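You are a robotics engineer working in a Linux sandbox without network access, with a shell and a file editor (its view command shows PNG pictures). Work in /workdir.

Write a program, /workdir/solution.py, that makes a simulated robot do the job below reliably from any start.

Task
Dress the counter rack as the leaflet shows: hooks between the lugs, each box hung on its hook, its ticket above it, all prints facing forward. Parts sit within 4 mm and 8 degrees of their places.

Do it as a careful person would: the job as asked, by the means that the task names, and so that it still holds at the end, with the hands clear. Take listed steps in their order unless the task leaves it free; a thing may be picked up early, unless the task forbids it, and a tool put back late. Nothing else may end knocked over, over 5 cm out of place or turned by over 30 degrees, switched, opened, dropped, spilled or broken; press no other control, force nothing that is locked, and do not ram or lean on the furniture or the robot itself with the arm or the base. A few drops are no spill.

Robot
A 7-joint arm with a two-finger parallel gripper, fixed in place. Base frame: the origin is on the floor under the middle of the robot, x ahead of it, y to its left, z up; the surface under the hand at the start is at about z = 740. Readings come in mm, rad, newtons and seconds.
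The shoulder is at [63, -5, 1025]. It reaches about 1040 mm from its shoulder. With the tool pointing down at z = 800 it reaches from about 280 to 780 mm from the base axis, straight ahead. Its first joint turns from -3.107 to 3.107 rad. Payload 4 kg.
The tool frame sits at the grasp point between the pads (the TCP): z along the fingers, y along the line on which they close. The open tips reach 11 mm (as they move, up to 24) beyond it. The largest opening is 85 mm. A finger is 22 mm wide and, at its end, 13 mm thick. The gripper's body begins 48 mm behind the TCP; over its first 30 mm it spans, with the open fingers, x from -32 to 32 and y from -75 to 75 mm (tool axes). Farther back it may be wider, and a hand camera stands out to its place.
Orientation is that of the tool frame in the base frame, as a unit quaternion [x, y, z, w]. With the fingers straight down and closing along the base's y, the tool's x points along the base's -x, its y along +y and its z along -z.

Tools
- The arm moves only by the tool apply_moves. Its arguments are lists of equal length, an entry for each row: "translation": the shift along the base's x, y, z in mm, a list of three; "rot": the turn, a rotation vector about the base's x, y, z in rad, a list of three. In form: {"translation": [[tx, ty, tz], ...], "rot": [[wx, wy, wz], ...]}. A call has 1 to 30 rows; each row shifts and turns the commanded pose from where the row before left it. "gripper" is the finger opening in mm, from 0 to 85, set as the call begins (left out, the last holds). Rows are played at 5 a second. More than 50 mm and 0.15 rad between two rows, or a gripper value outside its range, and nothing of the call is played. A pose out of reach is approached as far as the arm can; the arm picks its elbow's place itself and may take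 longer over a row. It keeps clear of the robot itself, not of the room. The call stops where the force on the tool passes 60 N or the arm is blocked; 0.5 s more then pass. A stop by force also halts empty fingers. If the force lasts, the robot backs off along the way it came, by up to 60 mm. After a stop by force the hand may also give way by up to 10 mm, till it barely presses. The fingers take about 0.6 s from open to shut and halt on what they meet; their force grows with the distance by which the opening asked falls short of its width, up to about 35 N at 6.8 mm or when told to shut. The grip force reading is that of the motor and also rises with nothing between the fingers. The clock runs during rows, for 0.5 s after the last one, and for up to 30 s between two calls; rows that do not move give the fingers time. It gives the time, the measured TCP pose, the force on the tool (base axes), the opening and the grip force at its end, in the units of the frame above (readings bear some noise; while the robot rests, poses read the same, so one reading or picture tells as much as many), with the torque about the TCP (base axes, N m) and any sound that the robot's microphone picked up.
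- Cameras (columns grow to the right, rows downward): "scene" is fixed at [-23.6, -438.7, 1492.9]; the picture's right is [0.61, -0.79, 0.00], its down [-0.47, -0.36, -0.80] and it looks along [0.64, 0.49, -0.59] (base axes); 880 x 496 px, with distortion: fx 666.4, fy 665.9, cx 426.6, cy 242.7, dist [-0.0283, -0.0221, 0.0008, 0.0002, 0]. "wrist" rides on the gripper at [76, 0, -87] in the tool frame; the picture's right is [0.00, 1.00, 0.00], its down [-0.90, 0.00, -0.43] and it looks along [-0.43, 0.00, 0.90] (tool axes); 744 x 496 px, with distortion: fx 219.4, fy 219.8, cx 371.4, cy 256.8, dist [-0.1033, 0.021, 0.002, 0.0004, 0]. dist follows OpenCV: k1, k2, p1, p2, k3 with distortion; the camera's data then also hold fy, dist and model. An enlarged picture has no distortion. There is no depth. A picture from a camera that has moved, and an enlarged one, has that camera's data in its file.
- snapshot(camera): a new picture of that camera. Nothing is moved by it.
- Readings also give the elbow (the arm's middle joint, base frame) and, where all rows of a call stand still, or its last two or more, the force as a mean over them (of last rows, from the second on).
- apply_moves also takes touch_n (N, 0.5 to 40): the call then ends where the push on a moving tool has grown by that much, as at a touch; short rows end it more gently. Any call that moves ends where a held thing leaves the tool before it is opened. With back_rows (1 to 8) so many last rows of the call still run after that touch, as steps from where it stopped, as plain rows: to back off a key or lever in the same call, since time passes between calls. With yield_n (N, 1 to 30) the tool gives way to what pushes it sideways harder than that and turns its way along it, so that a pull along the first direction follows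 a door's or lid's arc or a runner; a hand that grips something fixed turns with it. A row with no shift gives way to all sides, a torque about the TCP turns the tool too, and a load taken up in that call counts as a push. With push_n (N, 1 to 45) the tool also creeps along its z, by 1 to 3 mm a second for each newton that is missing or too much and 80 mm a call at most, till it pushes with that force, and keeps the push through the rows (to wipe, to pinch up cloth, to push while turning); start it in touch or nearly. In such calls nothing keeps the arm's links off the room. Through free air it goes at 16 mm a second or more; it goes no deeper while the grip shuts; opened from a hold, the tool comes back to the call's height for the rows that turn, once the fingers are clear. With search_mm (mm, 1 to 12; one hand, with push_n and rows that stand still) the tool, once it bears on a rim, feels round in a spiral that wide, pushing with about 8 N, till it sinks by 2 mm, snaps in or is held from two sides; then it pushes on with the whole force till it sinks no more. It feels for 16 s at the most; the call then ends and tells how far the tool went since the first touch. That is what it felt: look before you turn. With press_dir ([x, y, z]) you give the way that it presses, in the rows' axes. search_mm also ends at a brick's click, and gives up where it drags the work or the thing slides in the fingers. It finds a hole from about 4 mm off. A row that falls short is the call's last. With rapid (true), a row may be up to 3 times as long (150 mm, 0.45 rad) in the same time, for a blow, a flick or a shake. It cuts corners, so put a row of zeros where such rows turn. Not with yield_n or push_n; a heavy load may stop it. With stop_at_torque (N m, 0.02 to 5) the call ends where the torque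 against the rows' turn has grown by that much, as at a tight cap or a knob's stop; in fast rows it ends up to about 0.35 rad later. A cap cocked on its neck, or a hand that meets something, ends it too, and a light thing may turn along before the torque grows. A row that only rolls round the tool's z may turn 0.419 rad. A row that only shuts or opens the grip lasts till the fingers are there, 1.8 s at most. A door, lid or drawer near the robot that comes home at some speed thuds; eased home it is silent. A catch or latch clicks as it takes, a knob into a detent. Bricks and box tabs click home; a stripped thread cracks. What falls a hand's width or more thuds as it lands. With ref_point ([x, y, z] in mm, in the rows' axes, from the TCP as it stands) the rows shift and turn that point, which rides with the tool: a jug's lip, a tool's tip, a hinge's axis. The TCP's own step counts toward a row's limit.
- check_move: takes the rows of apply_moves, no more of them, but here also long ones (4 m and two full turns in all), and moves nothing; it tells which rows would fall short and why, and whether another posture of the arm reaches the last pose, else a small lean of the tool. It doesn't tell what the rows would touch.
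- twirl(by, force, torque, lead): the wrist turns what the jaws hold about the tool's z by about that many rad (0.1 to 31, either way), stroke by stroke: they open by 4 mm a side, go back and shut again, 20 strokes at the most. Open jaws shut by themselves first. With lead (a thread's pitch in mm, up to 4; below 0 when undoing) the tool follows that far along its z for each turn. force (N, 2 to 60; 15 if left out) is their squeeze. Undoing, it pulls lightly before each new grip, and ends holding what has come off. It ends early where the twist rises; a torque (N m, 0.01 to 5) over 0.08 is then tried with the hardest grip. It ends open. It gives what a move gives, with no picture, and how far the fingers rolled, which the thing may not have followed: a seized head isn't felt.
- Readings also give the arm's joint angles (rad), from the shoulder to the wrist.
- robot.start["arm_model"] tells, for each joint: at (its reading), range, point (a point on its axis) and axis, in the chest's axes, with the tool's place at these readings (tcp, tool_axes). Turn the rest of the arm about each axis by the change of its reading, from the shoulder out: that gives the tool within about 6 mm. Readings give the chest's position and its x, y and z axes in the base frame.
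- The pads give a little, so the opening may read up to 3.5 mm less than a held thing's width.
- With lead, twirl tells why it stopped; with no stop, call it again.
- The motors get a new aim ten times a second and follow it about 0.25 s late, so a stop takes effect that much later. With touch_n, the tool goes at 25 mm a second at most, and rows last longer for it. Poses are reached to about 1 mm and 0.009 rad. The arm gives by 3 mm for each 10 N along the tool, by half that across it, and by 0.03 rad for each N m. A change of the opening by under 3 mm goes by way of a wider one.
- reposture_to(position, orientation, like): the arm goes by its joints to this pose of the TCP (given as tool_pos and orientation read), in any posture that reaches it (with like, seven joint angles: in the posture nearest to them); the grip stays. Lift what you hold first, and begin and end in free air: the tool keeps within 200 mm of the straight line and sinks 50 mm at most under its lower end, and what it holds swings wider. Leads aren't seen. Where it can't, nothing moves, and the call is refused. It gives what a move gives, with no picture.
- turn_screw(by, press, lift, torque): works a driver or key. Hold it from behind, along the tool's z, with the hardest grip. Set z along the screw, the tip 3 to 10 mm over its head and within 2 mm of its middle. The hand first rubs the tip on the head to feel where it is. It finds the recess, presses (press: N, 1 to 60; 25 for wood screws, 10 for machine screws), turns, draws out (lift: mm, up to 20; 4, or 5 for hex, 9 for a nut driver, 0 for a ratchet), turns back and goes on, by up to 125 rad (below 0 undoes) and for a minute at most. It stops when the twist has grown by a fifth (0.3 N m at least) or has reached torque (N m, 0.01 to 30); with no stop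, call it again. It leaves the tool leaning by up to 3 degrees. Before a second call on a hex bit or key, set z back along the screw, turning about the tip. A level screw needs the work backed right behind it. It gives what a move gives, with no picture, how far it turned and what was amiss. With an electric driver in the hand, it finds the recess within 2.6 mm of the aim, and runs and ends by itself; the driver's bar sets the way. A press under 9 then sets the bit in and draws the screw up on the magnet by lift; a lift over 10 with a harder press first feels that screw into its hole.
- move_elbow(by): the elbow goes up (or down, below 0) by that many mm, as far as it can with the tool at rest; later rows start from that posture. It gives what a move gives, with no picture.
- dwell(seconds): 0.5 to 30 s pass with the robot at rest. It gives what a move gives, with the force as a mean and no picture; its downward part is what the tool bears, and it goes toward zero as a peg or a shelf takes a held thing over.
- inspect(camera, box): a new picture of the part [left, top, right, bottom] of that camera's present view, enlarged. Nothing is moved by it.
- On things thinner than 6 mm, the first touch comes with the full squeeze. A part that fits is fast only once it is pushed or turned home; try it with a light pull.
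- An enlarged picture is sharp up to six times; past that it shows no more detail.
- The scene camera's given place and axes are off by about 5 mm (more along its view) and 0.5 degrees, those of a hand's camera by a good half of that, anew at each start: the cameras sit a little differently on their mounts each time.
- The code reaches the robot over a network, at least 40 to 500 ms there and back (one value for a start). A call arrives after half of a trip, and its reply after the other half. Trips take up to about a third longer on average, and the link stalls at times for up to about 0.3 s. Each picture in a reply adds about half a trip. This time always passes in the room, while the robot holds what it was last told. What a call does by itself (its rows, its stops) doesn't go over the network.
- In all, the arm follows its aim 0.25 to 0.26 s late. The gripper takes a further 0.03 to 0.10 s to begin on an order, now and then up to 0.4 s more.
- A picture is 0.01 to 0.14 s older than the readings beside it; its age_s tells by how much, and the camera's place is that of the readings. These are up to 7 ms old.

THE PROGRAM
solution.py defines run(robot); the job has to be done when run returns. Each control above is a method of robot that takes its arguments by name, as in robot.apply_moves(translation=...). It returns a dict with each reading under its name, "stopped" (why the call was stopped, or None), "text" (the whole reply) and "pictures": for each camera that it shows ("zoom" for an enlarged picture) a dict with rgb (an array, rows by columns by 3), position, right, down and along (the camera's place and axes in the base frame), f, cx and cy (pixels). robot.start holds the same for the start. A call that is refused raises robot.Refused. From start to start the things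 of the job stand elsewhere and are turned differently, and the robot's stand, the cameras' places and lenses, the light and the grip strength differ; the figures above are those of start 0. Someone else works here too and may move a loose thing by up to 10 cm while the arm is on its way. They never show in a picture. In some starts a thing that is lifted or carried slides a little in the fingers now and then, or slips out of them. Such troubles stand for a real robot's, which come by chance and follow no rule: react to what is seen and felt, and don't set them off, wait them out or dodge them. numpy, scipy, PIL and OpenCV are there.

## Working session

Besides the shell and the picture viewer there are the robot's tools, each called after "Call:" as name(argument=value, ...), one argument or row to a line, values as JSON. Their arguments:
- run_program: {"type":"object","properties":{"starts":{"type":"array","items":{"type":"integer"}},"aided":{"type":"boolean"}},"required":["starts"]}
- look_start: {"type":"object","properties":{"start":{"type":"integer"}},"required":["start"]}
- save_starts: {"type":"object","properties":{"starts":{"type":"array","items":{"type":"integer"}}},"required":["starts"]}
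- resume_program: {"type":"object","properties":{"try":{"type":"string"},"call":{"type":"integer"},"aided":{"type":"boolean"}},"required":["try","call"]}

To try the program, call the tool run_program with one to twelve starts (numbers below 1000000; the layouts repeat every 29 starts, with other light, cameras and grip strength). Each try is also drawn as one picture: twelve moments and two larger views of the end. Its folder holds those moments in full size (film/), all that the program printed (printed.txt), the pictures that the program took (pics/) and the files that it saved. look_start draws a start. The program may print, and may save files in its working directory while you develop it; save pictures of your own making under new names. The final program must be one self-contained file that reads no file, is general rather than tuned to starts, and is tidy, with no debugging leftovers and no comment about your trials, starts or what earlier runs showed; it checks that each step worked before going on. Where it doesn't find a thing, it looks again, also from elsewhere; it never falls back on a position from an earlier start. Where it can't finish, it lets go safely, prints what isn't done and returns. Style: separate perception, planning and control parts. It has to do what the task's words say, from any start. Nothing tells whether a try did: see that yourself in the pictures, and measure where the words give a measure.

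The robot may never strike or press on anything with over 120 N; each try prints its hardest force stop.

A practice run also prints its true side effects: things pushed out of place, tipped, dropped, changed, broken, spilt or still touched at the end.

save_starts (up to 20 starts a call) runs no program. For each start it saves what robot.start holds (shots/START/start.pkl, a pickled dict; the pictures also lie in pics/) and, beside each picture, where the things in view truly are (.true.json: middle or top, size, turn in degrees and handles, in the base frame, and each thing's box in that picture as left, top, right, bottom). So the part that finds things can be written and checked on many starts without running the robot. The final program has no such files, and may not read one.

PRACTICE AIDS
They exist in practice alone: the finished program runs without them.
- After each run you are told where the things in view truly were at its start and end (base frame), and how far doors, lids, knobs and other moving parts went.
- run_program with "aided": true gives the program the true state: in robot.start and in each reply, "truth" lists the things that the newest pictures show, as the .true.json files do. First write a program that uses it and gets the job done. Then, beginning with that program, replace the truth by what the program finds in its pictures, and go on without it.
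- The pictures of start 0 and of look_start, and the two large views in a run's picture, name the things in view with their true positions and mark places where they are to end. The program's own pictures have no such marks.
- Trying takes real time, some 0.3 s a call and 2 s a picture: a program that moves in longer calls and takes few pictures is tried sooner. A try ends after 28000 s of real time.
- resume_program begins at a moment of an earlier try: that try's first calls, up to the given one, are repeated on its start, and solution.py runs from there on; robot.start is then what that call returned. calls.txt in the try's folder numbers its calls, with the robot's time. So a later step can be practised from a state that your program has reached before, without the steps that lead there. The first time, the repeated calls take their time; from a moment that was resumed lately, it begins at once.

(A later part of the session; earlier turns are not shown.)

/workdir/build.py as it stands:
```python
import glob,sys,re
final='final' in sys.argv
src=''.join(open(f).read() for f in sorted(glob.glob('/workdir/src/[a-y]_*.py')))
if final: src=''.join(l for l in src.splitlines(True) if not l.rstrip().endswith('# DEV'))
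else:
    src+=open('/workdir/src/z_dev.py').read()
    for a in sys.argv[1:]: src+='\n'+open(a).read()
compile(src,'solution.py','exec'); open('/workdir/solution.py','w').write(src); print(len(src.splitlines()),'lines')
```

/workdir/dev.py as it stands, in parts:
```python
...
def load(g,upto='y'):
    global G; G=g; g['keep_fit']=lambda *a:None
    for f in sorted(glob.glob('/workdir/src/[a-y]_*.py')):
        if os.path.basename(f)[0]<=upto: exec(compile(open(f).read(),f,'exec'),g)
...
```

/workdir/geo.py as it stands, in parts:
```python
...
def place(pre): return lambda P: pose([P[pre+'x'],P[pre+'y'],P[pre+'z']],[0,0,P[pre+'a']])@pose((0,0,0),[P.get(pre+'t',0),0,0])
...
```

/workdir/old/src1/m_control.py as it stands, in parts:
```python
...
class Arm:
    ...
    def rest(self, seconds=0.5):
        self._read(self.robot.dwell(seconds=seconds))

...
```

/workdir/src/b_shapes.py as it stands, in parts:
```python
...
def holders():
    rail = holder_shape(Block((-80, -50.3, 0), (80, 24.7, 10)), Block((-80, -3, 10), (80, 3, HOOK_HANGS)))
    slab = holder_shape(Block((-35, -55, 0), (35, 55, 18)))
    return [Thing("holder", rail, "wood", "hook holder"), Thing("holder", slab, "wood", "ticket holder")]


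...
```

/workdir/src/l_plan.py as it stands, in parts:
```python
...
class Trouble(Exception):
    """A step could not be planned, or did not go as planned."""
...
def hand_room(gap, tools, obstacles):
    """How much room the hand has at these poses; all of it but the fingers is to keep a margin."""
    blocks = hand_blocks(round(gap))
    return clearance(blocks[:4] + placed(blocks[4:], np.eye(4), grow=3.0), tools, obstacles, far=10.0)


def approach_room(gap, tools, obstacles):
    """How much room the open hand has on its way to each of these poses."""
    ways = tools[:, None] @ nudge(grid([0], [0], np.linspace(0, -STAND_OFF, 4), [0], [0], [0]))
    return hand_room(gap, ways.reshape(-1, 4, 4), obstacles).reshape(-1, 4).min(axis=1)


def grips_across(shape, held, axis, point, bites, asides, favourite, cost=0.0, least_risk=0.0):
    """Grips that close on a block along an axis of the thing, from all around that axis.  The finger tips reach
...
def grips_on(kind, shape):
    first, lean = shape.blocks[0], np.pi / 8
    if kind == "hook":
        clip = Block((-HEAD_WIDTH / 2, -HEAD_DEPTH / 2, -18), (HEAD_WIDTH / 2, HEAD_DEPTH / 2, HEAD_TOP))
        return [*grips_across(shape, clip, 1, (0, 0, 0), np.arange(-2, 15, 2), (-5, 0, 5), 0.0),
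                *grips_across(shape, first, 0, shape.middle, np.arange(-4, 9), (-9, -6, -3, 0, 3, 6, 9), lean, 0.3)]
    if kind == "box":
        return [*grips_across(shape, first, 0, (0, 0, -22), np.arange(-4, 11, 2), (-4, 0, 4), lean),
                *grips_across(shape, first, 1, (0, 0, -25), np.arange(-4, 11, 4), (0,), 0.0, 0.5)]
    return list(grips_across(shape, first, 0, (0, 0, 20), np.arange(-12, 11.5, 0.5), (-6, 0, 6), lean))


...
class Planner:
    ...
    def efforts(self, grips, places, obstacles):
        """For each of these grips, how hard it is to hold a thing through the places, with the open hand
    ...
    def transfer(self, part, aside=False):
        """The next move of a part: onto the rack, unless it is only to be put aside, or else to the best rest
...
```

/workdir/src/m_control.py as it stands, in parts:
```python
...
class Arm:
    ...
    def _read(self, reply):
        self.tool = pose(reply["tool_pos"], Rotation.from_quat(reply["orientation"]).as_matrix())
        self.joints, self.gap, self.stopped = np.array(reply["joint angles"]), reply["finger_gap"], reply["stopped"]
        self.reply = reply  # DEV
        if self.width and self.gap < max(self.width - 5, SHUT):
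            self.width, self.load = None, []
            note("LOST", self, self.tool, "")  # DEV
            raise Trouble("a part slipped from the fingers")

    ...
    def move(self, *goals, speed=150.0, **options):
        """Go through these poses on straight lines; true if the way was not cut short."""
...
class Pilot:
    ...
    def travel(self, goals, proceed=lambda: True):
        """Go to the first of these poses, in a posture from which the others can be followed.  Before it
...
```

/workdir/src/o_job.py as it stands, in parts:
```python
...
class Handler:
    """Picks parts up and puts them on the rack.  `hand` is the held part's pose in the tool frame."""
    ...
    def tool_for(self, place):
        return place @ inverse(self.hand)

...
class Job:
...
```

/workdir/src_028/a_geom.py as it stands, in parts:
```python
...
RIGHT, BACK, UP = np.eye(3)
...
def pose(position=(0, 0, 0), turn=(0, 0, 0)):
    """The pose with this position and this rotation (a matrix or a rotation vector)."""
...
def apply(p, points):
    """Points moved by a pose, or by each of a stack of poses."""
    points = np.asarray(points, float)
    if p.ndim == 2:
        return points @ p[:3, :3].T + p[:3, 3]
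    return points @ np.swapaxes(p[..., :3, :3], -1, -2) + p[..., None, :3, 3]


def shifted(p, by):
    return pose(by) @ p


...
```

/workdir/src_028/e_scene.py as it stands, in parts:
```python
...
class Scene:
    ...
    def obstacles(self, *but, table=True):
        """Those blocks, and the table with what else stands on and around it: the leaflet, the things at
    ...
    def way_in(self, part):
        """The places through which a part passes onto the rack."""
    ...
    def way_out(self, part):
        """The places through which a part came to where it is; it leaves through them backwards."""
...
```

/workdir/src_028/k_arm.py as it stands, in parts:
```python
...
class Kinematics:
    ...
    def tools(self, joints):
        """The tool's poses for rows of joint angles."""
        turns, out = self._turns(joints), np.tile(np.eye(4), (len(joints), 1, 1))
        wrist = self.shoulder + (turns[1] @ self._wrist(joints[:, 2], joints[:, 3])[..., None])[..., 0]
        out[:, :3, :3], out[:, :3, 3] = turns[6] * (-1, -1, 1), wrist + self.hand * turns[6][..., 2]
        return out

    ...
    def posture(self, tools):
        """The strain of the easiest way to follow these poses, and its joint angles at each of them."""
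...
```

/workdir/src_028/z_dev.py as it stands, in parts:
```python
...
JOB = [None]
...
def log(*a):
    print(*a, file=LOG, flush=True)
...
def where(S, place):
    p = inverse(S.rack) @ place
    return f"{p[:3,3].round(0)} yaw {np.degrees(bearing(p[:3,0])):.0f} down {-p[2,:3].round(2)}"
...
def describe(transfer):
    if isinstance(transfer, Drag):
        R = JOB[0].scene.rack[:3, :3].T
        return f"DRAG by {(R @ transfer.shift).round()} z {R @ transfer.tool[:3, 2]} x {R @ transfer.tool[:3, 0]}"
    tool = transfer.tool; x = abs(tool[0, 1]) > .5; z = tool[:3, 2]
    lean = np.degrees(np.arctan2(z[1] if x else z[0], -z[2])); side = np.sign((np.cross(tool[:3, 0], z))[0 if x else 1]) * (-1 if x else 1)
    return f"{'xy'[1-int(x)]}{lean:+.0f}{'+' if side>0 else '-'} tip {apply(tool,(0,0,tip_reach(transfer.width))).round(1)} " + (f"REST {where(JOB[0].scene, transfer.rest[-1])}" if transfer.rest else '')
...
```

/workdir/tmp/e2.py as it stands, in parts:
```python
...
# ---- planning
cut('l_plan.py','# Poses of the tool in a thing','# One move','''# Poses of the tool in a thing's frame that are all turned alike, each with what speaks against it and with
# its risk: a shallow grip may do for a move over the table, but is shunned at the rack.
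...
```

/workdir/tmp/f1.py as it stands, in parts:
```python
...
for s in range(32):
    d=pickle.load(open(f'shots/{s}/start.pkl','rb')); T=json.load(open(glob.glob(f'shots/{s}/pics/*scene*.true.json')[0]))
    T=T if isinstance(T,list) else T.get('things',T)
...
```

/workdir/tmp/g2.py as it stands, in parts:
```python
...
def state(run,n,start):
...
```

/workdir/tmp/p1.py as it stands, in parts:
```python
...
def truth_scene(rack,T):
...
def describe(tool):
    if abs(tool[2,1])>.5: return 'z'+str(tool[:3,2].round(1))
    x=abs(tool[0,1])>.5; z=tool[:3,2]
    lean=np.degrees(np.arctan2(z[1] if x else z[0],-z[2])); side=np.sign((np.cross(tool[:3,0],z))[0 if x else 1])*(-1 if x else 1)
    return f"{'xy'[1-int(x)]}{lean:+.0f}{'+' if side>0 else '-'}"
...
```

```bash
cd /workdir; cat > tmp/e3.py <<'E'
from tmp.ed import *
sub('l_plan.py','''    return list(grips_across(shape, first, 0, (0, 0, 20), np.arange(-12, 11.5, 0.5), (-6, 0, 6), lean))
''','''    return [*grips_across(shape, first, 0, (0, 0, 20), np.arange(-12, 11.5, 0.5), (-6, 0, 6), lean),
            *grips_across(shape, first, 1, (0, 0, 20), np.arange(-4, 9, 4), (-8, 0, 8), 0.0, 1.8)]
''')
sub('z_dev.py','''    tool = transfer.tool; x =''','''    if abs(transfer.tool[2, 1]) > .5: return f"z {transfer.tool[:3, 2].round(1)} tip {apply(transfer.tool,(0,0,24)).round(1)} REST {where(JOB[0].scene, transfer.rest[-1])}"
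    tool = transfer.tool; x =''')
E
python3 -m tmp.e3; (python3 -m tmp.p1 "range(8,29,2)" > tmp/o1.txt 2>&1 & python3 -m tmp.g4 > tmp/o2.txt 2>&1; wait; cat tmp/o1.txt tmp/o2.txt)
```

```text
Still running in the background as job /tmp/bash_jobs.1000/e5c3b43cd418 (pid 26687).
```

```bash
cd /workdir; cat /tmp/bash_jobs.1000/e5c3b43cd418/rc 2>/dev/null; cat tmp/o1.txt tmp/o2.txt; ps aux | grep "tmp\.\(p1\|g4\)" | grep -v grep | cut -c1-120
```

```text
0
Traceback (most recent call last):
  File "/workdir/tmp/p1.py", line 37, in <module>
    tr=P.transfer(p); row.append(describe(tr.tool)+('R' if tr.rest else ''))
                                          ^^^^^^^
AttributeError: 'NoneType' object has no attribute 'tool'
hook 102 5054 4.6s
box 88 1188 1.2s
ticket 128 7796 3.6s
024_start9 left hook [-199.  -32.    7.] yaw 60 down [0. 1. 0.] -> z[ 0.2  1.  -0. ] REST [300. -92.   7.] yaw -180 down [-0.  1. -0.] 144s
024_start14 right hook [150. -20.  20.] yaw -48 down [ 1.    0.01 -0.02] -> z[ 1.   0.2 -0. ] REST [-133. -195.   14.] yaw -51 down [ 1.  -0.1  0. ] 131s
024_start28 right hook [-25. -16.  15.] yaw -7 down [-0.01  1.    0.  ] -> x+135+ REST [-234.  -46.    7.] yaw 45 down [-0.  1. -0.] 132s
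024_start14 green box [-110. -101.   25.] yaw -18 down [-1. -0. -0.] -> y-135- REST [  40. -200.   25.] yaw -180 down [-1. -0. -0.] 83s
024_start21 red ticket [ -75. -118.    1.] yaw 69 down [ 0. -1.  0.] -> DRAG by [ 85. -85.   0.] z [-0.23  0.09 -0.97] x [-0.89  0.37  0.25] 5s 5s
024_start24 green ticket [  5. -43.  10.] yaw 67 down [0. 1. 0.] -> DRAG by [  -0. -170.    0.] z [ 0.32  0.78 -0.54] x [ 0.92 -0.38  0.  ] 10s 5s
023_start9 left hook [-212.  -64.   12.] yaw 159 down [-1.    0.01  0.02] -> y-90- REST [  47. -205.   14.] yaw -129 down [-1.  -0.1  0. ] 125s
none
```

```bash
cd /workdir; cat > tmp/g6.py <<'E'
from tmp.g2 import *
import tmp.p1 as p1
R=pickle.load(open('tmp/racks.pkl','rb'))
T=sum([json.load(open(f))['things'] for f in glob.glob(f'shots/8/pics/*.true.json')],[])
S0=p1.truth_scene(R[8],T); print([p.place is not None and where(S0,p.place) for p in S0.parts])
S,L,V,P=state('028_start37',48,8); K=P.kinematics
part=S.tickets[2]; obst=S.obstacles(part); print(where(S,part.place), where(S,S.holders[1].place))
for g in grips_on(part.kind,part.shape):
    d=describe(g.tools[0])
    if d[0]!='y' or abs(float(d[1:-1]))>50: continue
    a=P.efforts(g,S.way_out(part),obst); b=P.efforts(g,S.way_in(part),obst)
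    ok=np.isfinite(a+b)
    print(d,len(a),np.isfinite(a).sum(),np.isfinite(b).sum(),ok.sum(), (g.costs+a+b).min().round(2), 'reach', np.round(K.posture([part.place@g.tools[0]])[0],2), hand_room(3,part.place@g.tools,obst).max().round(1),approach_room(11,part.place@g.tools,obst).max().round(1))
t0=time.time(); tr=P.transfer(part); print(describe(tr.tool), tr.rest and where(S,tr.rest[-1]), time.time()-t0)
E
timeout 500 python3 -m tmp.g6
```

```text
['[-323. -138.   56.] yaw 25 down [-0. -0. -1.]', '[-274. -115.   56.] yaw 25 down [-0. -0. -1.]', '[-225.  -93.   56.] yaw 25 down [-0. -0. -1.]', '[ 165. -202.   88.] yaw 56 down [-0. -0. -1.]', '[ -50. -181.   80.] yaw -49 down [-0. -0. -1.]', '[  54. -170.   62.] yaw -11 down [-0. -0. -1.]', '[220.  38.  19.] yaw -17 down [-0. -0. -1.]', '[230.  71.  19.] yaw -17 down [-0. -0. -1.]', '[208.   2.  19.] yaw -17 down [-0. -0. -1.]']
[214.   1.  19.] yaw -18 down [ 0.   -0.04 -1.  ] [225.  36.  -0.] yaw -18 down [-0.  0. -1.]
y-45+ 6 0 0 0 inf reach inf 10.0 10.0
y-45- 6 0 0 0 inf reach inf 10.0 10.0
y-34+ 9 0 0 0 inf reach 0.65 10.0 10.0
y-34- 9 0 0 0 inf reach inf 10.0 10.0
y-23+ 12 12 0 0 inf reach 0.15 10.0 10.0
y-23- 12 4 0 0 inf reach 0.2 8.2 8.2
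y-11+ 12 12 0 0 inf reach 0.04 10.0 10.0
y-11- 12 0 0 0 inf reach 0.05 -16.1 -16.1
y+0+ 12 4 12 4 2.78 reach 0.01 2.8 2.8
y+0- 12 0 12 0 inf reach 0.01 -19.4 -19.8
y+11+ 12 0 12 0 inf reach 0.0 -14.6 -14.6
y+11- 12 0 12 0 inf reach 0.0 -19.5 -19.8
y+23+ 12 0 12 0 inf reach 0.01 -42.8 -42.8
y+23- 12 0 12 0 inf reach 0.01 -42.8 -42.8
y+34+ 9 0 9 0 inf reach 0.06 -42.8 -45.7
y+34- 9 0 9 0 inf reach 0.04 -42.8 -45.7
y+45+ 6 0 6 0 inf reach 0.22 -44.1 -44.1
y+45- 6 0 6 0 inf reach 0.16 -44.1 -44.1
y+0+ None 2.1944432258605957
```

```bash
cd /workdir; python3 - <<'E'
import pickle
d={s:[round(v) for v in pickle.load(open(f'shots/{s}/start.pkl','rb'))['tool_pos']] for s in range(29)}
print(len({tuple(v) for v in d.values()}))
open('tmp/x7.py','w').write('''# development only: scripted drops
POS = %r
SCRIPT, FORCE, STOP = {}, set(), [None]
_put = Handler.put_on_rack
def _dropping_put(self):
    name = self.part.name
    if not SCRIPT.get(name): return _put(self)
    x, y, z, *turn = SCRIPT[name].pop(0)
    place = self.scene.rack @ pose((x, y, z), np.radians(turn or [0, 0, 0]))
    self.pilot.travel([self.tool_for(place)])
    log('DROP', name, where(self.scene, self.arm.tool @ self.hand))
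    z = np.zeros((4, 3)).tolist()
    self.arm.robot.apply_moves(translation=z, rot=z, gripper=self.width + 6)
    self.arm.move(shifted(self.arm.tool, 30 * UP))  if False else None
    self.arm._read(self.arm.robot.apply_moves(translation=[[0, 0, 20]] * 2 + z, rot=[[0, 0, 0]] * 6))  if self.part.kind == 'hook' else None
    self.arm._read(self.arm.robot.apply_moves(translation=z, rot=z, gripper=0.0))
    raise Trouble('dropped')
Handler.put_on_rack = _dropping_put
_picks = Planner.picks
def _forced_picks(self, part):
    if part.name in FORCE and part.place[2, 2] < 0.9:
        FORCE.discard(part.name); return [], False
    return _picks(self, part)
Planner.picks = _forced_picks
_due = Job.due
def _short_due(self):
    return [p for p in _due(self) if p.kind != STOP[0]] if STOP[0] != 'box' or not all(h.done for h in self.scene.hooks) else []
Job.due = _short_due
_plain_run = run
def run(robot):
    layout = min(POS, key=lambda s: np.linalg.norm(np.subtract(POS[s], robot.start['tool_pos'])))
    log('LAYOUT', layout)
    setup(layout)
    _plain_run(robot)
''' % d)
E
cat > tmp/x7a.py <<'E'
def setup(layout):
    global grips_on
    if layout == 8:
        plain = grips_on
        grips_on = lambda kind, shape: [g for g in plain(kind, shape) if kind != 'ticket' or g.width < 5]
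    if layout == 3:
        STOP[0] = 'box'
        SCRIPT.update({'left hook': [(-70, 0, 205)], 'middle hook': [(-165, -20, 90, 0, 0, 40)], 'right hook': [(40, -30, 245)]})
    if layout == 5:
        SCRIPT.update({'red ticket': [(-60, -150, 60, -60, 0, 0)], 'blue ticket': [(45, -12, 240)]}); FORCE.add('red ticket')
    if layout == 6:
        STOP[0] = 'ticket'
        SCRIPT.update({'red box': [(-45, -90, 130, -35, 0, 0)]}); FORCE.add('red box')
E
python3 build.py tmp/x7.py tmp/x7a.py
```

```text
29
2171 lines
```

Call:
run_program(
  starts=[8,3,5,6],
  aided=true,
)

```text
start 8: the program ran to its end; ended at 1011 s after 420 calls; force stops 0; side effects: none; picture: runs/029_start8/film.png
truly, at the start (base frame, mm): display hook middle [586.0, -160.0, 787.0], turned -111.0 degrees; crayon box middle [223.0, -468.0, 797.0], turned -80.0 degrees; hook ticket middle [352.0, -678.0, 770.0], turned -153.0 degrees; display hook middle [567.0, -211.0, 787.0], turned -111.0 degrees; chalk box middle [391.0, -332.0, 793.0], turned 175.0 degrees; hook ticket middle [368.0, -708.0, 770.0], turned -153.0 degrees; display hook middle [548.0, -261.0, 787.0], turned -111.0 degrees; paper clip box middle [324.0, -413.0, 784.0], turned -147.0 degrees; hook ticket middle [335.0, -644.0, 770.0], turned -153.0 degrees; number two tile middle [677.0, -2.0, 776.0], turned -135.0 degrees; hook holder middle [585.0, -218.0, 768.0], turned -111.0 degrees; number five tile middle [713.0, 35.0, 776.0], turned -135.0 degrees; number one tile middle [746.0, -35.0, 776.0], turned -135.0 degrees
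truly, at the end (base frame, mm): display hook middle [526.0, -406.0, 915.0], turned -135.0 degrees; crayon box middle [522.0, -403.0, 849.0], turned -135.0 degrees; hook ticket middle [352.0, -678.0, 770.0], turned -152.0 degrees; display hook middle [399.0, -533.0, 915.0], turned -135.0 degrees; chalk box middle [460.0, -465.0, 853.0], turned -135.0 degrees; hook ticket middle [368.0, -708.0, 770.0], turned -152.0 degrees; display hook middle [463.0, -469.0, 915.0], turned -135.0 degrees; paper clip box middle [396.0, -530.0, 862.0], turned -135.0 degrees; hook ticket middle [179.0, -516.0, 741.0], turned 134.0 degrees; counter rack middle [469.0, -476.0, 835.0], turned -135.0 degrees; hook holder middle [587.0, -219.0, 768.0], turned -111.0 degrees
Looking again: out of sight or out of reach: blue ticket, red ticket, green ticket
Looking again: out of sight or out of reach: blue ticket, red ticket, green ticket
Looking again: out of sight or out of reach: blue ticket, red ticket, green ticket
Looking again: out of sight or out of reach: blue ticket, red ticket, green ticket
Not done: red ticket, green ticket, blue ticket

start 3: the program ran to its end; ended at 3771 s after 1221 calls; force stops 1, the hardest at 60 N; side effects: none; picture: runs/029_start3/film.png
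truly, at the start (base frame, mm): display hook middle [148.0, 502.0, 787.0], turned -35.0 degrees; crayon box middle [511.0, 74.0, 797.0], turned -58.0 degrees; hook ticket middle [657.0, 187.0, 770.0], turned -13.0 degrees; display hook middle [193.0, 471.0, 787.0], turned -35.0 degrees; chalk box middle [274.0, 255.0, 793.0], turned -51.0 degrees; hook ticket middle [665.0, 220.0, 770.0], turned -13.0 degrees; display hook middle [237.0, 441.0, 787.0], turned -35.0 degrees; paper clip box middle [333.0, 284.0, 784.0], turned -132.0 degrees; hook ticket middle [648.0, 149.0, 770.0], turned -13.0 degrees; hook holder middle [204.0, 487.0, 768.0], turned -35.0 degrees; counter rack middle [441.0, 363.0, 835.0], turned -45.0 degrees
truly, at the end (base frame, mm): display hook middle [562.0, 397.0, 915.0], turned -86.0 degrees; crayon box middle [511.0, 74.0, 797.0], turned -58.0 degrees; hook ticket middle [695.0, 160.0, 770.0], turned -21.0 degrees; display hook middle [284.0, 266.0, 765.0], turned -141.0 degrees; chalk box middle [275.0, 254.0, 793.0], turned -51.0 degrees; hook ticket middle [707.0, 192.0, 770.0], turned -21.0 degrees; display hook middle [575.0, 216.0, 915.0], turned -86.0 degrees; paper clip box middle [333.0, 284.0, 784.0], turned -132.0 degrees; counter rack middle [578.0, 307.0, 835.0], turned -86.0 degrees; hook holder middle [205.0, 489.0, 768.0], turned -35.0 degrees
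A view is left out: a move was cut short: None
Looking again: a part slipped from the fingers
Looking again: a move was cut short: None
Looking again: a part slipped from the fingers
Looking again: a move was cut short: None
A view is left out: a move was cut short: None
A view is left out: a move was cut short: None
Looking again: a part slipped from the fingers
Looking again: the left hook is not as it was seen before
Looking again: the right hook is not as it was seen before
Looking again: out of sight or out of reach: middle hook
Looking again: out of sight or out of reach: middle hook
Looking again: out of sight or out of reach: middle hook
Looking again: out of sight or out of reach: middle hook
Looking again: a part slipped from the fingers
Looking again: a swing was cut short: None
Looking again: a move was cut short: stopped in row 8: the force on the tool passed its limit at 60 N (the readings are from after the stop); the commanded pose is now the measured one
A view is left out: a move was cut short: None
Looking again: the right hook is not as it was seen before
Looking again: a part slipped from the fingers
Looking again: out of sight or out of reach: right hook
Not done: middle hook, red box, green box, blue box, red ticket, green ticket, blue ticket

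start 5: the program ran to its end; ended at 2973 s after 992 calls; force stops 0; side effects: none; picture: runs/029_start5/film.png
truly, at the start (base frame, mm): display hook middle [547.0, 314.0, 787.0], turned -61.0 degrees; crayon box middle [578.0, -262.0, 797.0], turned 163.0 degrees; hook ticket middle [723.0, -285.0, 770.0], turned -87.0 degrees; display hook middle [574.0, 267.0, 787.0], turned -61.0 degrees; chalk box middle [489.0, 2.0, 793.0], turned 165.0 degrees; hook ticket middle [756.0, -283.0, 770.0], turned -87.0 degrees; display hook middle [600.0, 219.0, 787.0], turned -61.0 degrees; paper clip box middle [518.0, -91.0, 784.0], turned -68.0 degrees; hook ticket middle [684.0, -286.0, 770.0], turned -87.0 degrees; counter rack middle [669.0, -5.0, 835.0], turned -90.0 degrees
truly, at the end (base frame, mm): display hook middle [658.0, 97.0, 915.0], turned -90.0 degrees; crayon box middle [609.0, 97.0, 805.0], turned -65.0 degrees; hook ticket middle [688.0, 97.0, 954.0], turned -90.0 degrees; display hook middle [490.0, -116.0, 779.0], turned 0.0 degrees; chalk box middle [492.0, -269.0, 793.0], turned 180.0 degrees; hook ticket middle [687.0, 6.0, 954.0], turned -90.0 degrees; display hook middle [658.0, 6.0, 915.0], turned -90.0 degrees; paper clip box middle [491.0, 155.0, 784.0], turned 0.0 degrees; hook ticket middle [730.0, 100.0, 749.0], turned -178.0 degrees; counter rack middle [667.0, 7.0, 835.0], turned -90.0 degrees; hook holder middle [591.0, 276.0, 768.0], turned -60.0 degrees; ticket holder middle [721.0, -287.0, 749.0], turned -88.0 degrees; leaflet middle [866.0, 324.0, 873.0], turned -88.0 degrees; number two tile middle [480.0, 477.0, 776.0], turned -90.0 degrees; number one tile middle [552.0, 503.0, 776.0], turned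 -90.0 degrees
Looking again: a part slipped from the fingers
Looking again: a part slipped from the fingers
Looking again: out of sight or out of reach: blue ticket
Looking again: out of sight or out of reach: blue ticket
Looking again: out of sight or out of reach: blue ticket
Looking again: out of sight or out of reach: blue ticket
Looking again: the right hook is not as it was seen before
Looking again: no free route
Looking again: out of sight or out of reach: red box
Looking again: out of sight or out of reach: red box
Looking again: out of sight or out of reach: red box
Looking again: no free route
Looking again: no free route
Looking again: no free route
Looking again: no free route
Looking again: no free route
Looking again: no free route
Looking again: no free route
Looking again: no free route
Looking again: no free route
Looking again: no free route
Looking again: no free route
Looking again: no free route
Looking again: no free route
Looking again: no free route
Looking again: no free route
Looking again: no free route
Looking again: no free route
Looking again: no free route
Looking again: no free route
Looking again: no free route
Looking again: no free route
Looking again: no free route
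Looking again: no free route
Looking again: no free route
Looking again: no free route
Looking again: no free route
Looking again: no free route
Looking again: no free route
Looking again: no free route
Looking again: no free route
Looking again: no free route
Looking again: no free route
Looking again: no free route
Looking again: no free route
Looking again: no free route
Looking again: no free route
Not done: right hook, red box, green box, blue box, blue ticket

start 6: the program ran to its end; ended at 3354 s after 1199 calls; force stops 1, the hardest at 78 N; side effects: none; picture: runs/029_start6/film.png
truly, at the start (base frame, mm): display hook middle [261.0, 400.0, 787.0], turned -45.0 degrees; crayon box middle [566.0, 78.0, 797.0], turned -29.0 degrees; hook ticket middle [730.0, 85.0, 770.0], turned -35.0 degrees; display hook middle [299.0, 362.0, 787.0], turned -45.0 degrees; chalk box middle [374.0, 266.0, 793.0], turned 56.0 degrees; hook ticket middle [750.0, 112.0, 770.0], turned -35.0 degrees; display hook middle [337.0, 324.0, 787.0], turned -45.0 degrees; paper clip box middle [464.0, 222.0, 784.0], turned 176.0 degrees; hook ticket middle [708.0, 53.0, 770.0], turned -35.0 degrees; counter rack middle [582.0, 292.0, 835.0], turned -45.0 degrees; hook holder middle [312.0, 376.0, 768.0], turned -45.0 degrees
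truly, at the end (base frame, mm): display hook middle [533.0, 345.0, 915.0], turned -48.0 degrees; crayon box middle [528.0, 341.0, 849.0], turned -48.0 degrees; hook ticket middle [730.0, 85.0, 770.0], turned -35.0 degrees; display hook middle [653.0, 212.0, 915.0], turned -48.0 degrees; chalk box middle [589.0, 275.0, 853.0], turned -48.0 degrees; hook ticket middle [750.0, 112.0, 770.0], turned -35.0 degrees; display hook middle [593.0, 279.0, 915.0], turned -48.0 degrees; paper clip box middle [650.0, 209.0, 862.0], turned -48.0 degrees; hook ticket middle [708.0, 53.0, 770.0], turned -35.0 degrees; counter rack middle [601.0, 285.0, 835.0], turned -48.0 degrees; hook holder middle [313.0, 376.0, 768.0], turned -45.0 degrees; ticket holder middle [729.0, 84.0, 749.0], turned -35.0 degrees
Looking again: a part slipped from the fingers
Looking again: a move was cut short: stopped in row 8: the force on the tool passed its limit at 78 N (the readings are from after the stop); the commanded pose is now the measured one
Looking again: a move was cut short: None
Looking again: the right hook is not as it was seen before
Looking again: the middle hook is not as it was seen before
Looking again: the right hook is not as it was seen before
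Looking again: a part slipped from the fingers
Looking again: a part slipped from the fingers
Looking again: out of sight or out of reach: red box
Looking again: a part slipped from the fingers
Looking again: a part slipped from the fingers
Not done: red ticket, green ticket, blue ticket
```

```bash
cd /workdir; ls; ls runs | tail -30; wc -l src/*.py; diff -rq src src_028
```

```text
__pycache__
build.py
dev.py
exp1.py
exp2.py
geo.py
lay.py
lib0.py
meas1.py
meas2.py
meas3.py
meas4.py
meas5.py
meas6.py
meas7.py
meas8.py
mont.py
old
oldshape.py
pics
runs
shots
solution.py
src
src_014
src_023
src_028
start0
tmp
023_start6
023_start9
024_start14
024_start17
024_start21
024_start24
024_start28
024_start9
025_start14
026_start24
027_start32
027_start33
027_start36
027_start59
028_start34
028_start35
028_start37
028_start38
028_start39
028_start40
028_start41
028_start42
028_start43
028_start44
028_start45
028_start46
029_start3
029_start5
029_start6
029_start8
   151 src/a_geom.py
   238 src/b_shapes.py
   278 src/c_fit.py
   141 src/d_find.py
    94 src/e_scene.py
    94 src/k_arm.py
   342 src/l_plan.py
   161 src/m_control.py
   264 src/n_lookout.py
   294 src/o_job.py
    65 src/z_dev.py
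  2122 total
Files src/b_shapes.py and src_028/b_shapes.py differ
Files src/c_fit.py and src_028/c_fit.py differ
Files src/d_find.py and src_028/d_find.py differ
Files src/l_plan.py and src_028/l_plan.py differ
Files src/m_control.py and src_028/m_control.py differ
Files src/n_lookout.py and src_028/n_lookout.py differ
Files src/o_job.py and src_028/o_job.py differ
Files src/z_dev.py and src_028/z_dev.py differ
```

```bash
cd /workdir; cat src/l_plan.py
```

```text
# ======================================================================================
# Planning: grips, routes and viewpoints
# ======================================================================================

STAND_OFF = 70.0            # the open hand comes and goes along its own axis by this much
CRUISE = 125.0              # loose things reach no higher above the table
OPENINGS = (16.0, 8.0)      # the fingers open by the first of these for which there is room
CAUTION = 4.0               # the weight of a grip's risk at the rack

# Poses of the tool in a thing's frame that are all turned alike, each with what speaks against it and with
# its risk: a shallow grip may do for a move over the table, but is shunned at the rack.
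Grips = namedtuple("Grips", "tools width costs risks")
# One move of a part: the grip (the tool in its frame) and, unless it goes onto the rack, its way to a rest.
Transfer = namedtuple("Transfer", "tool width rest")
# A pull on a part that no grip takes: the tool with its shut fingers on the part, and the shift along the table.
Drag = namedtuple("Drag", "tool shift")


class Trouble(Exception):
    """A step could not be planned, or did not go as planned."""


class Refusal(Trouble):
    """The robot did not take a call."""


def backed_off(tool):
    return tool @ pose(STAND_OFF * DOWN)


def hand_room(gap, tools, obstacles):
    """How much room the hand has at these poses; all of it but the fingers is to keep a margin."""
    blocks = hand_blocks(round(gap))
    return clearance(blocks[:4] + placed(blocks[4:], np.eye(4), grow=3.0), tools, obstacles, far=10.0)


def approach_room(gap, tools, obstacles):
    """How much room the open hand has on its way to each of these poses."""
    ways = tools[:, None] @ nudge(grid([0], [0], np.linspace(0, -STAND_OFF, 4), [0], [0], [0]))
    return hand_room(gap, ways.reshape(-1, 4, 4), obstacles).reshape(-1, 4).min(axis=1)


def grips_across(shape, held, axis, point, bites, asides, favourite, cost=0.0, least_risk=0.0):
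    """Grips that close on a block along an axis of the thing, from all around that axis.  The finger tips reach
    beyond the point by the bites.  Wide, deep contact is best, and a lean near the favourite one."""
    width, flat = 2 * held.half[axis], [other for other in range(3) if other != axis]
    outline = held.corners()[Block.SIGNS[:, axis] > 0][[0, 1, 3, 2]][:, flat].astype(np.float32)
    pad = np.array([(-11, 0, 0), (11, 0, 0), (11, 0, -36), (-11, 0, -36)]) + tip_reach(width) * UP
    shifts = grid(asides, [0], np.subtract(bites, tip_reach(width)), [0], [0], [0])
    frame = pose(point, np.pi / 2 * np.array([UP, 0 * UP, RIGHT])[axis])
    for lean, side in itertools.product(np.arange(-15, 17) * np.pi / 16, (1, -1)):
        tools = frame @ pose(turn=tool_turn((side < 0) * np.pi, side * lean)) @ nudge(shifts)
        areas, depths = np.zeros((2, len(tools)))
        for index, tool in enumerate(tools):
            areas[index], patch = cv2.intersectConvexConvex(outline, apply(tool, pad)[:, flat].astype(np.float32))
            if patch is not None:
                x, _, z = apply(inverse(tool), np.insert(patch.mean(axis=(0, 1)), axis, point[axis]))
                depths[index] = min(11 - abs(x), tip_reach(width) - z)
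        good = areas > max(3, 0.04 * held.half[flat].prod() * 4 ** (held.half.min() > 2))
        good &= approach_room(width + OPENINGS[1], tools, shape.blocks) > 2
        good &= clearance(hand_blocks(round(width))[4:], tools, shape.blocks) > 2
        if good.any():
            risks = np.maximum(least_risk, ramp(depths[good], 6.0, 1.5))
            costs = 0.5 * abs(lean - favourite) + 0.5 * np.log(600 / areas[good]) + 0.02 * np.abs(shifts[good, 0])
            yield Grips(tools[good], width, cost + costs + risks + 0.25 * (side * lean < 0), risks)


@functools.lru_cache(maxsize=None)
def grips_on(kind, shape):
    first, lean = shape.blocks[0], np.pi / 8
    if kind == "hook":
        clip = Block((-HEAD_WIDTH / 2, -HEAD_DEPTH / 2, -18), (HEAD_WIDTH / 2, HEAD_DEPTH / 2, HEAD_TOP))
        return [*grips_across(shape, clip, 1, (0, 0, 0), np.arange(-2, 15, 2), (-5, 0, 5), 0.0),
                *grips_across(shape, first, 0, shape.middle, np.arange(-4, 9), (-9, -6, -3, 0, 3, 6, 9), lean, 0.3)]
    if kind == "box":
        return [*grips_across(shape, first, 0, (0, 0, -22), np.arange(-4, 11, 2), (-4, 0, 4), lean),
                *grips_across(shape, first, 1, (0, 0, -25), np.arange(-4, 11, 4), (0,), 0.0, 0.5)]
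    return [*grips_across(shape, first, 0, (0, 0, 20), np.arange(-12, 11.5, 0.5), (-6, 0, 6), lean),
            *grips_across(shape, first, 1, (0, 0, 20), np.arange(-4, 9, 4), (-8, 0, 8), 0.0, 1.8)]


@functools.lru_cache(maxsize=None)
def spare_grips_on(kind, shape):
    """Grips that only serve to fetch a part out of a tight spot: a hook by its prong, a box by its foot."""
    if kind == "hook":
        r = PRONG_RADIUS
        prong = Block((-r, PRONG_BEND, PRONG_Z - r), (r, -HEAD_DEPTH / 2, PRONG_Z + r))
        return [grips for axis, y in itertools.product((0, 2), (-28, -48))
                for grips in grips_across(shape, prong, axis, (0, y, PRONG_Z), (3, 5, 8), (-4, 0, 4), 0.0, 0.0, 1.0)]
    if kind == "box":
        body = shape.blocks[0]
        return [grips for axis in (0, 1) for grips in grips_across(
            shape, body, axis, (0, 0, 14 - 2 * body.half[2]), np.arange(-4, 11, 2), (-6, 0, 6), 0.0, 0.0, 1.0)]
    return []


class Planner:
    def __init__(self, kinematics, scene):
        self.kinematics, self.scene = kinematics, scene

    def efforts(self, grips, places, obstacles):
        """For each of these grips, how hard it is to hold a thing through the places, with the open hand
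        coming or going at the last one; infinite where that cannot be done."""
        out, usual = np.full(len(grips.tools), np.inf), grips.tools[grips.costs.argmin()]
        tools = [places[0] @ usual, places[-1] @ usual]
        strain = np.inf if tools[1][2, 2] > 0.25 else self.kinematics.posture(tools + [backed_off(tools[1])])[0]
        if np.isfinite(strain):
            held = np.array(places)[:, None] @ grips.tools
            room = hand_room(grips.width, held.reshape(-1, 4, 4), obstacles).reshape(len(places), -1).min(axis=0)
            for extra, opening in enumerate(OPENINGS):
                untried = np.flatnonzero((room > 0.25) & np.isinf(out))
                if len(untried):
                    free = untried[approach_room(grips.width + opening, held[-1, untried], obstacles) > 1.0]
                    out[free] = strain + 0.4 * extra + 0.05 * np.maximum(2 - room[free], 0)
        return out

    def usable(self, families, places, obstacles, caution=0.0):
        """The grips that serve at these places, with the effort there and their risks added to their costs."""
        for grips in families:
            costs = grips.costs + self.efforts(grips, places, obstacles) + caution * grips.risks
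            if (good := np.isfinite(costs)).any():
                yield Grips(grips.tools[good], grips.width, costs[good], grips.risks[good])

    def opening(self, width, tool, obstacles):
        room = [approach_room(width + opening, tool[None], obstacles)[0] for opening in OPENINGS]
        return width + (OPENINGS[0] if room[0] > min(1.0, room[1] - 0.1) else OPENINGS[1])

    def handiness(self, part, points):
        """How far these points on the table are from everything else, less how awkward they are for the arm."""
        post, obstacles = [Block((-1, -1, 2), (1, 1, 60))], self.scene.obstacles(part, table=False)
        room = clearance(post, nudge(np.hstack([points, 0 * points])), obstacles, far=140.0)
        return room - 0.25 * np.abs(np.linalg.norm((points - self.kinematics.shoulder)[:, :2], axis=1) - 480)

    def free_spots(self, part, count=3):
        points = apply(self.scene.table, grid(np.arange(-380, 310, 20), np.arange(-200, 1, 20), [0]))
        worth, spots = self.handiness(part, points), []
        for _ in range(count):
            spots.append(points[worth.argmax()])
            worth[np.linalg.norm(points - spots[-1], axis=1) < 90] = -np.inf
        return spots

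    def corners(self, inset=12.0):
        """Poses over the corners of the low, flat things.  A ticket that lies there can be gripped deeply."""
        slabs = [block for block in self.scene.blocks(*self.scene.parts) if block.corners()[:, 2].max() < TABLE_Z + 20]
        for slab, signs, turn in itertools.product(slabs, grid((-1, 1), (-1, 1), [1]), (-np.pi / 2, np.pi / 2)):
            yield slab.frame @ pose(signs * (slab.half - np.sqrt(0.5) * inset * (1 - UP)), (bearing(signs) + turn) * UP)

    def rests(self, part):
        """Ways down to the part's rests, in free spots and turned all around."""
        spots = [pose(spot, turn * UP) for spot in self.free_spots(part) for turn in np.arange(8) * np.pi / 4]
        places = [spot @ rest for spot in spots for rest in part.halfway]
        if part.kind == "ticket":
            places += [corner @ rest for corner in self.corners() for rest in part.fallen]
        for place in places:
            if clearance(part.shape.blocks, shifted(place, 15 * UP)[None], self.scene.blocks(part))[0] > 14:
                yield [shifted(place, 15 * UP), place]

    def can_leave(self, part, place, tool, width):
        load = hand_blocks(round(width)) + placed(part.shape.blocks, inverse(tool))
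        return bool(self.escapes(place @ tool, load, self.scene.obstacles(part)))

    def best_grip(self, part, families, *hovers):
        """The cheapest of these grips with which the part gets into free air from each of these places."""
        for grips in sorted(families, key=lambda grips: grips.costs.min()):
            tool = grips.tools[grips.costs.argmin()]
            if all(self.can_leave(part, hover, tool, grips.width) for hover in hovers):
                return grips.costs.min(), tool, grips.width
        return np.inf, None, None

    def stations(self, part, obstacles):
        """Ways down to rests, each with the least cost of getting the part from there onto the rack, in up to
        three moves; cheapest first.  A ticket that is set down leaning back falls over with its print up."""
        families, ways = grips_on(part.kind, part.shape), list(self.rests(part))
        *efforts, at_rack = [np.concatenate([self.efforts(grips, way, obstacles) for grips in families])
                             for way in ways + [self.scene.way_in(part)]]
        costs, risks = np.hstack([(grips.costs, grips.risks) for grips in families])
        takes = np.reshape(efforts, (len(ways), len(at_rack))) + costs
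        onward = (takes + at_rack + CAUTION * risks).min(axis=1)
        steps = np.array([(takes + effort).min(axis=1) for effort in efforts])
        for index, way in enumerate(ways):
            if part.kind == "ticket" and abs(way[-1][2, 1]) < 0.9:
                onward[index], steps[:, index] = 7.5, np.inf
        for _ in range(2 if ways else 0):
            onward = np.minimum(onward, (steps + onward[:, None] + 1).min(axis=0))
        return [(onward[index], ways[index]) for index in np.argsort(onward)]

    def picks(self, part):
        """The grips with which a part can be taken from where it is, and whether they are spare ones."""
        obstacles, way_out = self.scene.obstacles(part), self.scene.way_out(part)
        for spare, grips_of in enumerate((grips_on, spare_grips_on)):
            picks = list(self.usable(grips_of(part.kind, part.shape), way_out, obstacles))
            if np.isfinite(self.best_grip(part, picks, way_out[0])[0]):
                return picks, bool(spare)
        return [], False

    def transfer(self, part, aside=False):
        """The next move of a part: onto the rack, unless it is only to be put aside, or else to the best rest
        on the way; None if no grip takes it."""
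        obstacles, way_out, way_in = self.scene.obstacles(part), self.scene.way_out(part), self.scene.way_in(part)
        picks, spare = self.picks(part)
        direct = [] if aside or spare else self.usable(picks, way_in, obstacles, CAUTION)
        least, tool, width = self.best_grip(part, direct, way_out[0], way_in[0])
        best = Transfer(tool, width, None)
        for onward, way in self.stations(part, obstacles) if picks and least > 4 else ():
            if onward + 1 + min(grips.costs.min() for grips in picks) >= least:
                break
            cost, tool, width = self.best_grip(part, self.usable(picks, way, obstacles), way_out[0], way[0])
            if cost + onward + 1 < least:
                least, best = cost + onward + 1, Transfer(tool, width, way)
        return best if np.isfinite(least) else None

    def in_the_way(self, part):
        """A part on the rack that has to come off before the hand can get at this one; None if that is no help."""
        scene = copy.copy(self.scene)
        bare = [hook for hook, box, ticket in zip(scene.hooks, scene.boxes, scene.tickets) if not box.done | ticket.done]
        others = [other for other in scene.boxes + bare if other.done]
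        others.sort(key=lambda other: np.linalg.norm(other.middle() - part.middle()))
        for other in others:
            scene.things = [thing for thing in scene.things if thing is not other]
            without = Planner(self.kinematics, scene)
            if without.picks(part)[0] or without.drag(part):
                return others[0]
        return None

    def presses(self, part, obstacles):
        """Poses in which the shut fingers can come down on a part; those near its middle and upright first."""
        middle, found = part.middle(), []
        for x, y in grid((0, -11, 11, -22, 22), (0, -11, 11, -22, 22)):
            eye = middle + (x, y, 200)
            depth = part.blocks()[0].entry(eye, DOWN)
            if not np.isfinite(depth) or part.blocks()[0].entry(eye + 4 * unit(np.array([x, y, 0])), DOWN) > depth + 2:
                continue
            for heading, tilt, roll in grid(np.arange(16) * np.pi / 8, np.arange(-3, 6) / 4, (0, -np.pi / 2, np.pi / 2)):
                edge = pose((np.sign(tilt) * (13 if roll else 11), 0, -tip_reach(0)), roll * UP)
                if tilt > 0 or not roll:
                    found.append((0.05 * np.hypot(x, y) + abs(tilt - 0.2) + 0.3 * abs(roll),
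                                  pose(eye + depth * DOWN, tool_turn(heading, tilt)) @ edge))
        tools = np.array([tool for _, tool in sorted(found, key=lambda item: item[0])]).reshape(-1, 4, 4)
        tools = tools[hand_room(0, pose(4 * UP) @ tools, obstacles) > 1.0]
        return tools[approach_room(0, pose(4 * UP) @ tools, obstacles + part.blocks()) > 1.0]

    def drag(self, part):
        """How a part that lies about can be drawn to where there is more room; None if it cannot."""
        scene, foot = self.scene, np.array([*part.middle()[:2], TABLE_Z])
        if part.middle()[2] > TABLE_Z + 60 or (part.kind == "ticket" and part.place[2, 2] > 0.9):
            return None
        obstacles, (left, right, front, back) = scene.obstacles(part), FREE_TABLE
        tools, lifted = self.presses(part, obstacles), shifted(part.place, 4 * UP)
        shifts = np.array([length * pose(turn=angle * UP)[:3, 0]
                           for length, angle in grid((40, 80, 120, 170), np.arange(24) * np.pi / 12)])
        x, y, _ = apply(inverse(scene.table), foot + shifts).T
        gains = self.handiness(part, foot + shifts) - self.handiness(part, foot[None]) - 0.1 * np.hypot(*shifts.T[:2])
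        gains[(x < left) | (x > right) | (y < front + 70) | (y > back)] = -np.inf
        for shift in shifts[np.argsort(-gains)][:np.sum(gains > 5)] if len(tools) else ():
            room = clearance(part.shape.blocks, between([lifted, shifted(lifted, shift)], 8.0), obstacles)
            if room.min() < min(room[0], 3.0) - 0.5:
                continue
            ways = between([pose(2 * UP), pose(2 * UP + shift)])[:, None] @ tools
            free = hand_room(0, ways.reshape(-1, 4, 4), obstacles).reshape(len(ways), -1).min(axis=0) > 1.0
            for tool in tools[free & (approach_room(0, pose(4 * UP) @ ways[-1], obstacles) > 1.0)]:
                ends = [backed_off(tool), tool, shifted(tool, shift), backed_off(shifted(tool, shift))]
                if self.kinematics.posture(ends)[0] < 2 and all(
                        self.escapes(shifted(end, 6 * UP), hand_blocks(0), scene.obstacles()) for end in ends[::3]):
                    return Drag(tool, shift)
        return None

    def put_down(self, part, tool, width):
        """A way to set a held part down in a free spot."""
        grips, obstacles = Grips(tool[None], width, np.zeros(1), np.zeros(1)), self.scene.obstacles(part)
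        ways = list(self.rests(part))
        efforts = [self.efforts(grips, [way[0], shifted(way[1], 2 * UP)], obstacles)[0] - (way[1] @ tool)[2, 2] ** 2
                   for way in ways]
        if not np.isfinite(efforts).any():
            raise Trouble(f"there is no room to set the {part.name} down")
        return ways[int(np.argmin(efforts))]

    def free_air(self, obstacles):
        return obstacles + [Block((-2000, -2000, 0), (2000, 2000, TABLE_Z + CRUISE))]

    def escapes(self, tool, load, obstacles, margin=20.0):
        """Short straight ways from a pose into free air, as lists of poses, shortest first."""
        home = unit((self.kinematics.shoulder - tool[:3, 3]) * (1, 1, 0))
        asides = [0 * UP, -50 * tool[:3, 2], *(110 * pose(turn=a * UP)[:3, :3] @ home for a in (0, 0.8, -0.8))]
        least, found = min(clearance(load, tool[None], obstacles)[0] - 0.5, 6.0), []
        for aside, slope in itertools.product(asides, (0.0, 0.6)):
            corner = shifted(tool, aside)
            if clearance(load, between([tool, corner]), obstacles).min() < least:
                continue
            tops = np.array([shifted(corner, height * (UP + slope * home)) for height in np.arange(0, 271, 15.0)])
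            passable = np.minimum.accumulate(clearance(load, tops, obstacles)) >= least
            free = np.flatnonzero(passable & (clearance(load, tops, self.free_air(obstacles)) > margin))
            for index in free[:7:3]:
                way = [tool] + [corner] * bool(aside.any()) + [tops[index]] * bool(index)
                if np.isfinite(self.kinematics.posture(way)[0]) or len(way) == 1:
                    found.append((1.5 * np.linalg.norm(aside) + 15 * index * (1 + slope), way))
            if len(found) >= 6:
                break
        return sorted(found, key=lambda item: item[0])

    def route(self, tool, joints, goals, load, obstacles):
        """How the hand and its load get to the first of the goals, in a posture that lets the others follow:
        the poses of a straight way out, the postures to swing through, and the poses of a straight way in.
        Where a swing would dip, the shoulder is raised halfway."""
        kinematics, free_air, arrivals = self.kinematics, self.free_air(obstacles), []
        for length, way in self.escapes(goals[0], load, obstacles):
            strain, postures = kinematics.posture(way[::-1] + list(goals[1:]))
            if np.isfinite(strain):
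                arrivals.append((length + 100 * strain, postures[0], way[::-1][1:]))
        pairs = itertools.product(self.escapes(tool, load, obstacles), arrivals)
        pairs = sorted(pairs, key=lambda pair: pair[0][0] + pair[1][0])
        for lift, ((_, way_out), (_, end, way_in)) in itertools.product((0.0, 0.2, 0.4, 0.6), pairs):
            before, after = kinematics.joints(np.array([tool, way_out[-1]]), joints[2])
            start = joints + wrap(after - before)
            via = (start + end) / 2 - lift * np.eye(7)[1]
            line = np.vstack([np.linspace(start, via, 20), np.linspace(via, end, 20)])
            if clearance(load, kinematics.tools(line), free_air).min() > 15:
                if not lift or np.isfinite(kinematics.strain(via[None])[0]):
                    return way_out[1:], [via, end] if lift else [end], way_in
        raise Trouble("no free route")

    def viewpoint(self, points, camera, load, heading, slant, distance, subject=None):
        """A pose of the tool from which its camera sees these points, from about this way and distance."""
        middle, obstacles = np.mean(points, axis=0), self.free_air(self.scene.obstacles())
        blockers, best = self.scene.blocks(subject), (np.inf, None)
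        wishes = grid((0, 0.35, -0.35, 0.8, -0.8, 1.4, -1.4, 2.2, -2.2), (0, 0.2, -0.2, 0.4), (0, 60, -50, 130))
        wishes = sorted((0.8 * abs(a) + 1.5 * abs(b) + 0.003 * abs(c), a, b, c) for a, b, c in wishes)
        for cost, turned, lower, farther in wishes:
            if cost >= best[0]:
                break
            turn = tool_turn(heading + turned, slant + lower + 0.15)
            eye = middle - (distance + farther) * tool_turn(heading + turned, slant + lower)[:, 2]
            tool = pose(eye - turn @ camera[:3, 3], turn)
            cost += self.kinematics.posture([tool])[0]
            if cost < best[0] and clearance(hand_blocks(85) + load, tool[None], obstacles)[0] > 30:
                if subject is not None and blockers:
                    cost += 3 * np.any([block.hides(eye, points) for block in blockers], axis=0).mean()
                best = min(best, (cost, tool), key=lambda item: item[0])
        if best[1] is None:
            raise Trouble("no viewpoint within reach")
        return best[1]
```

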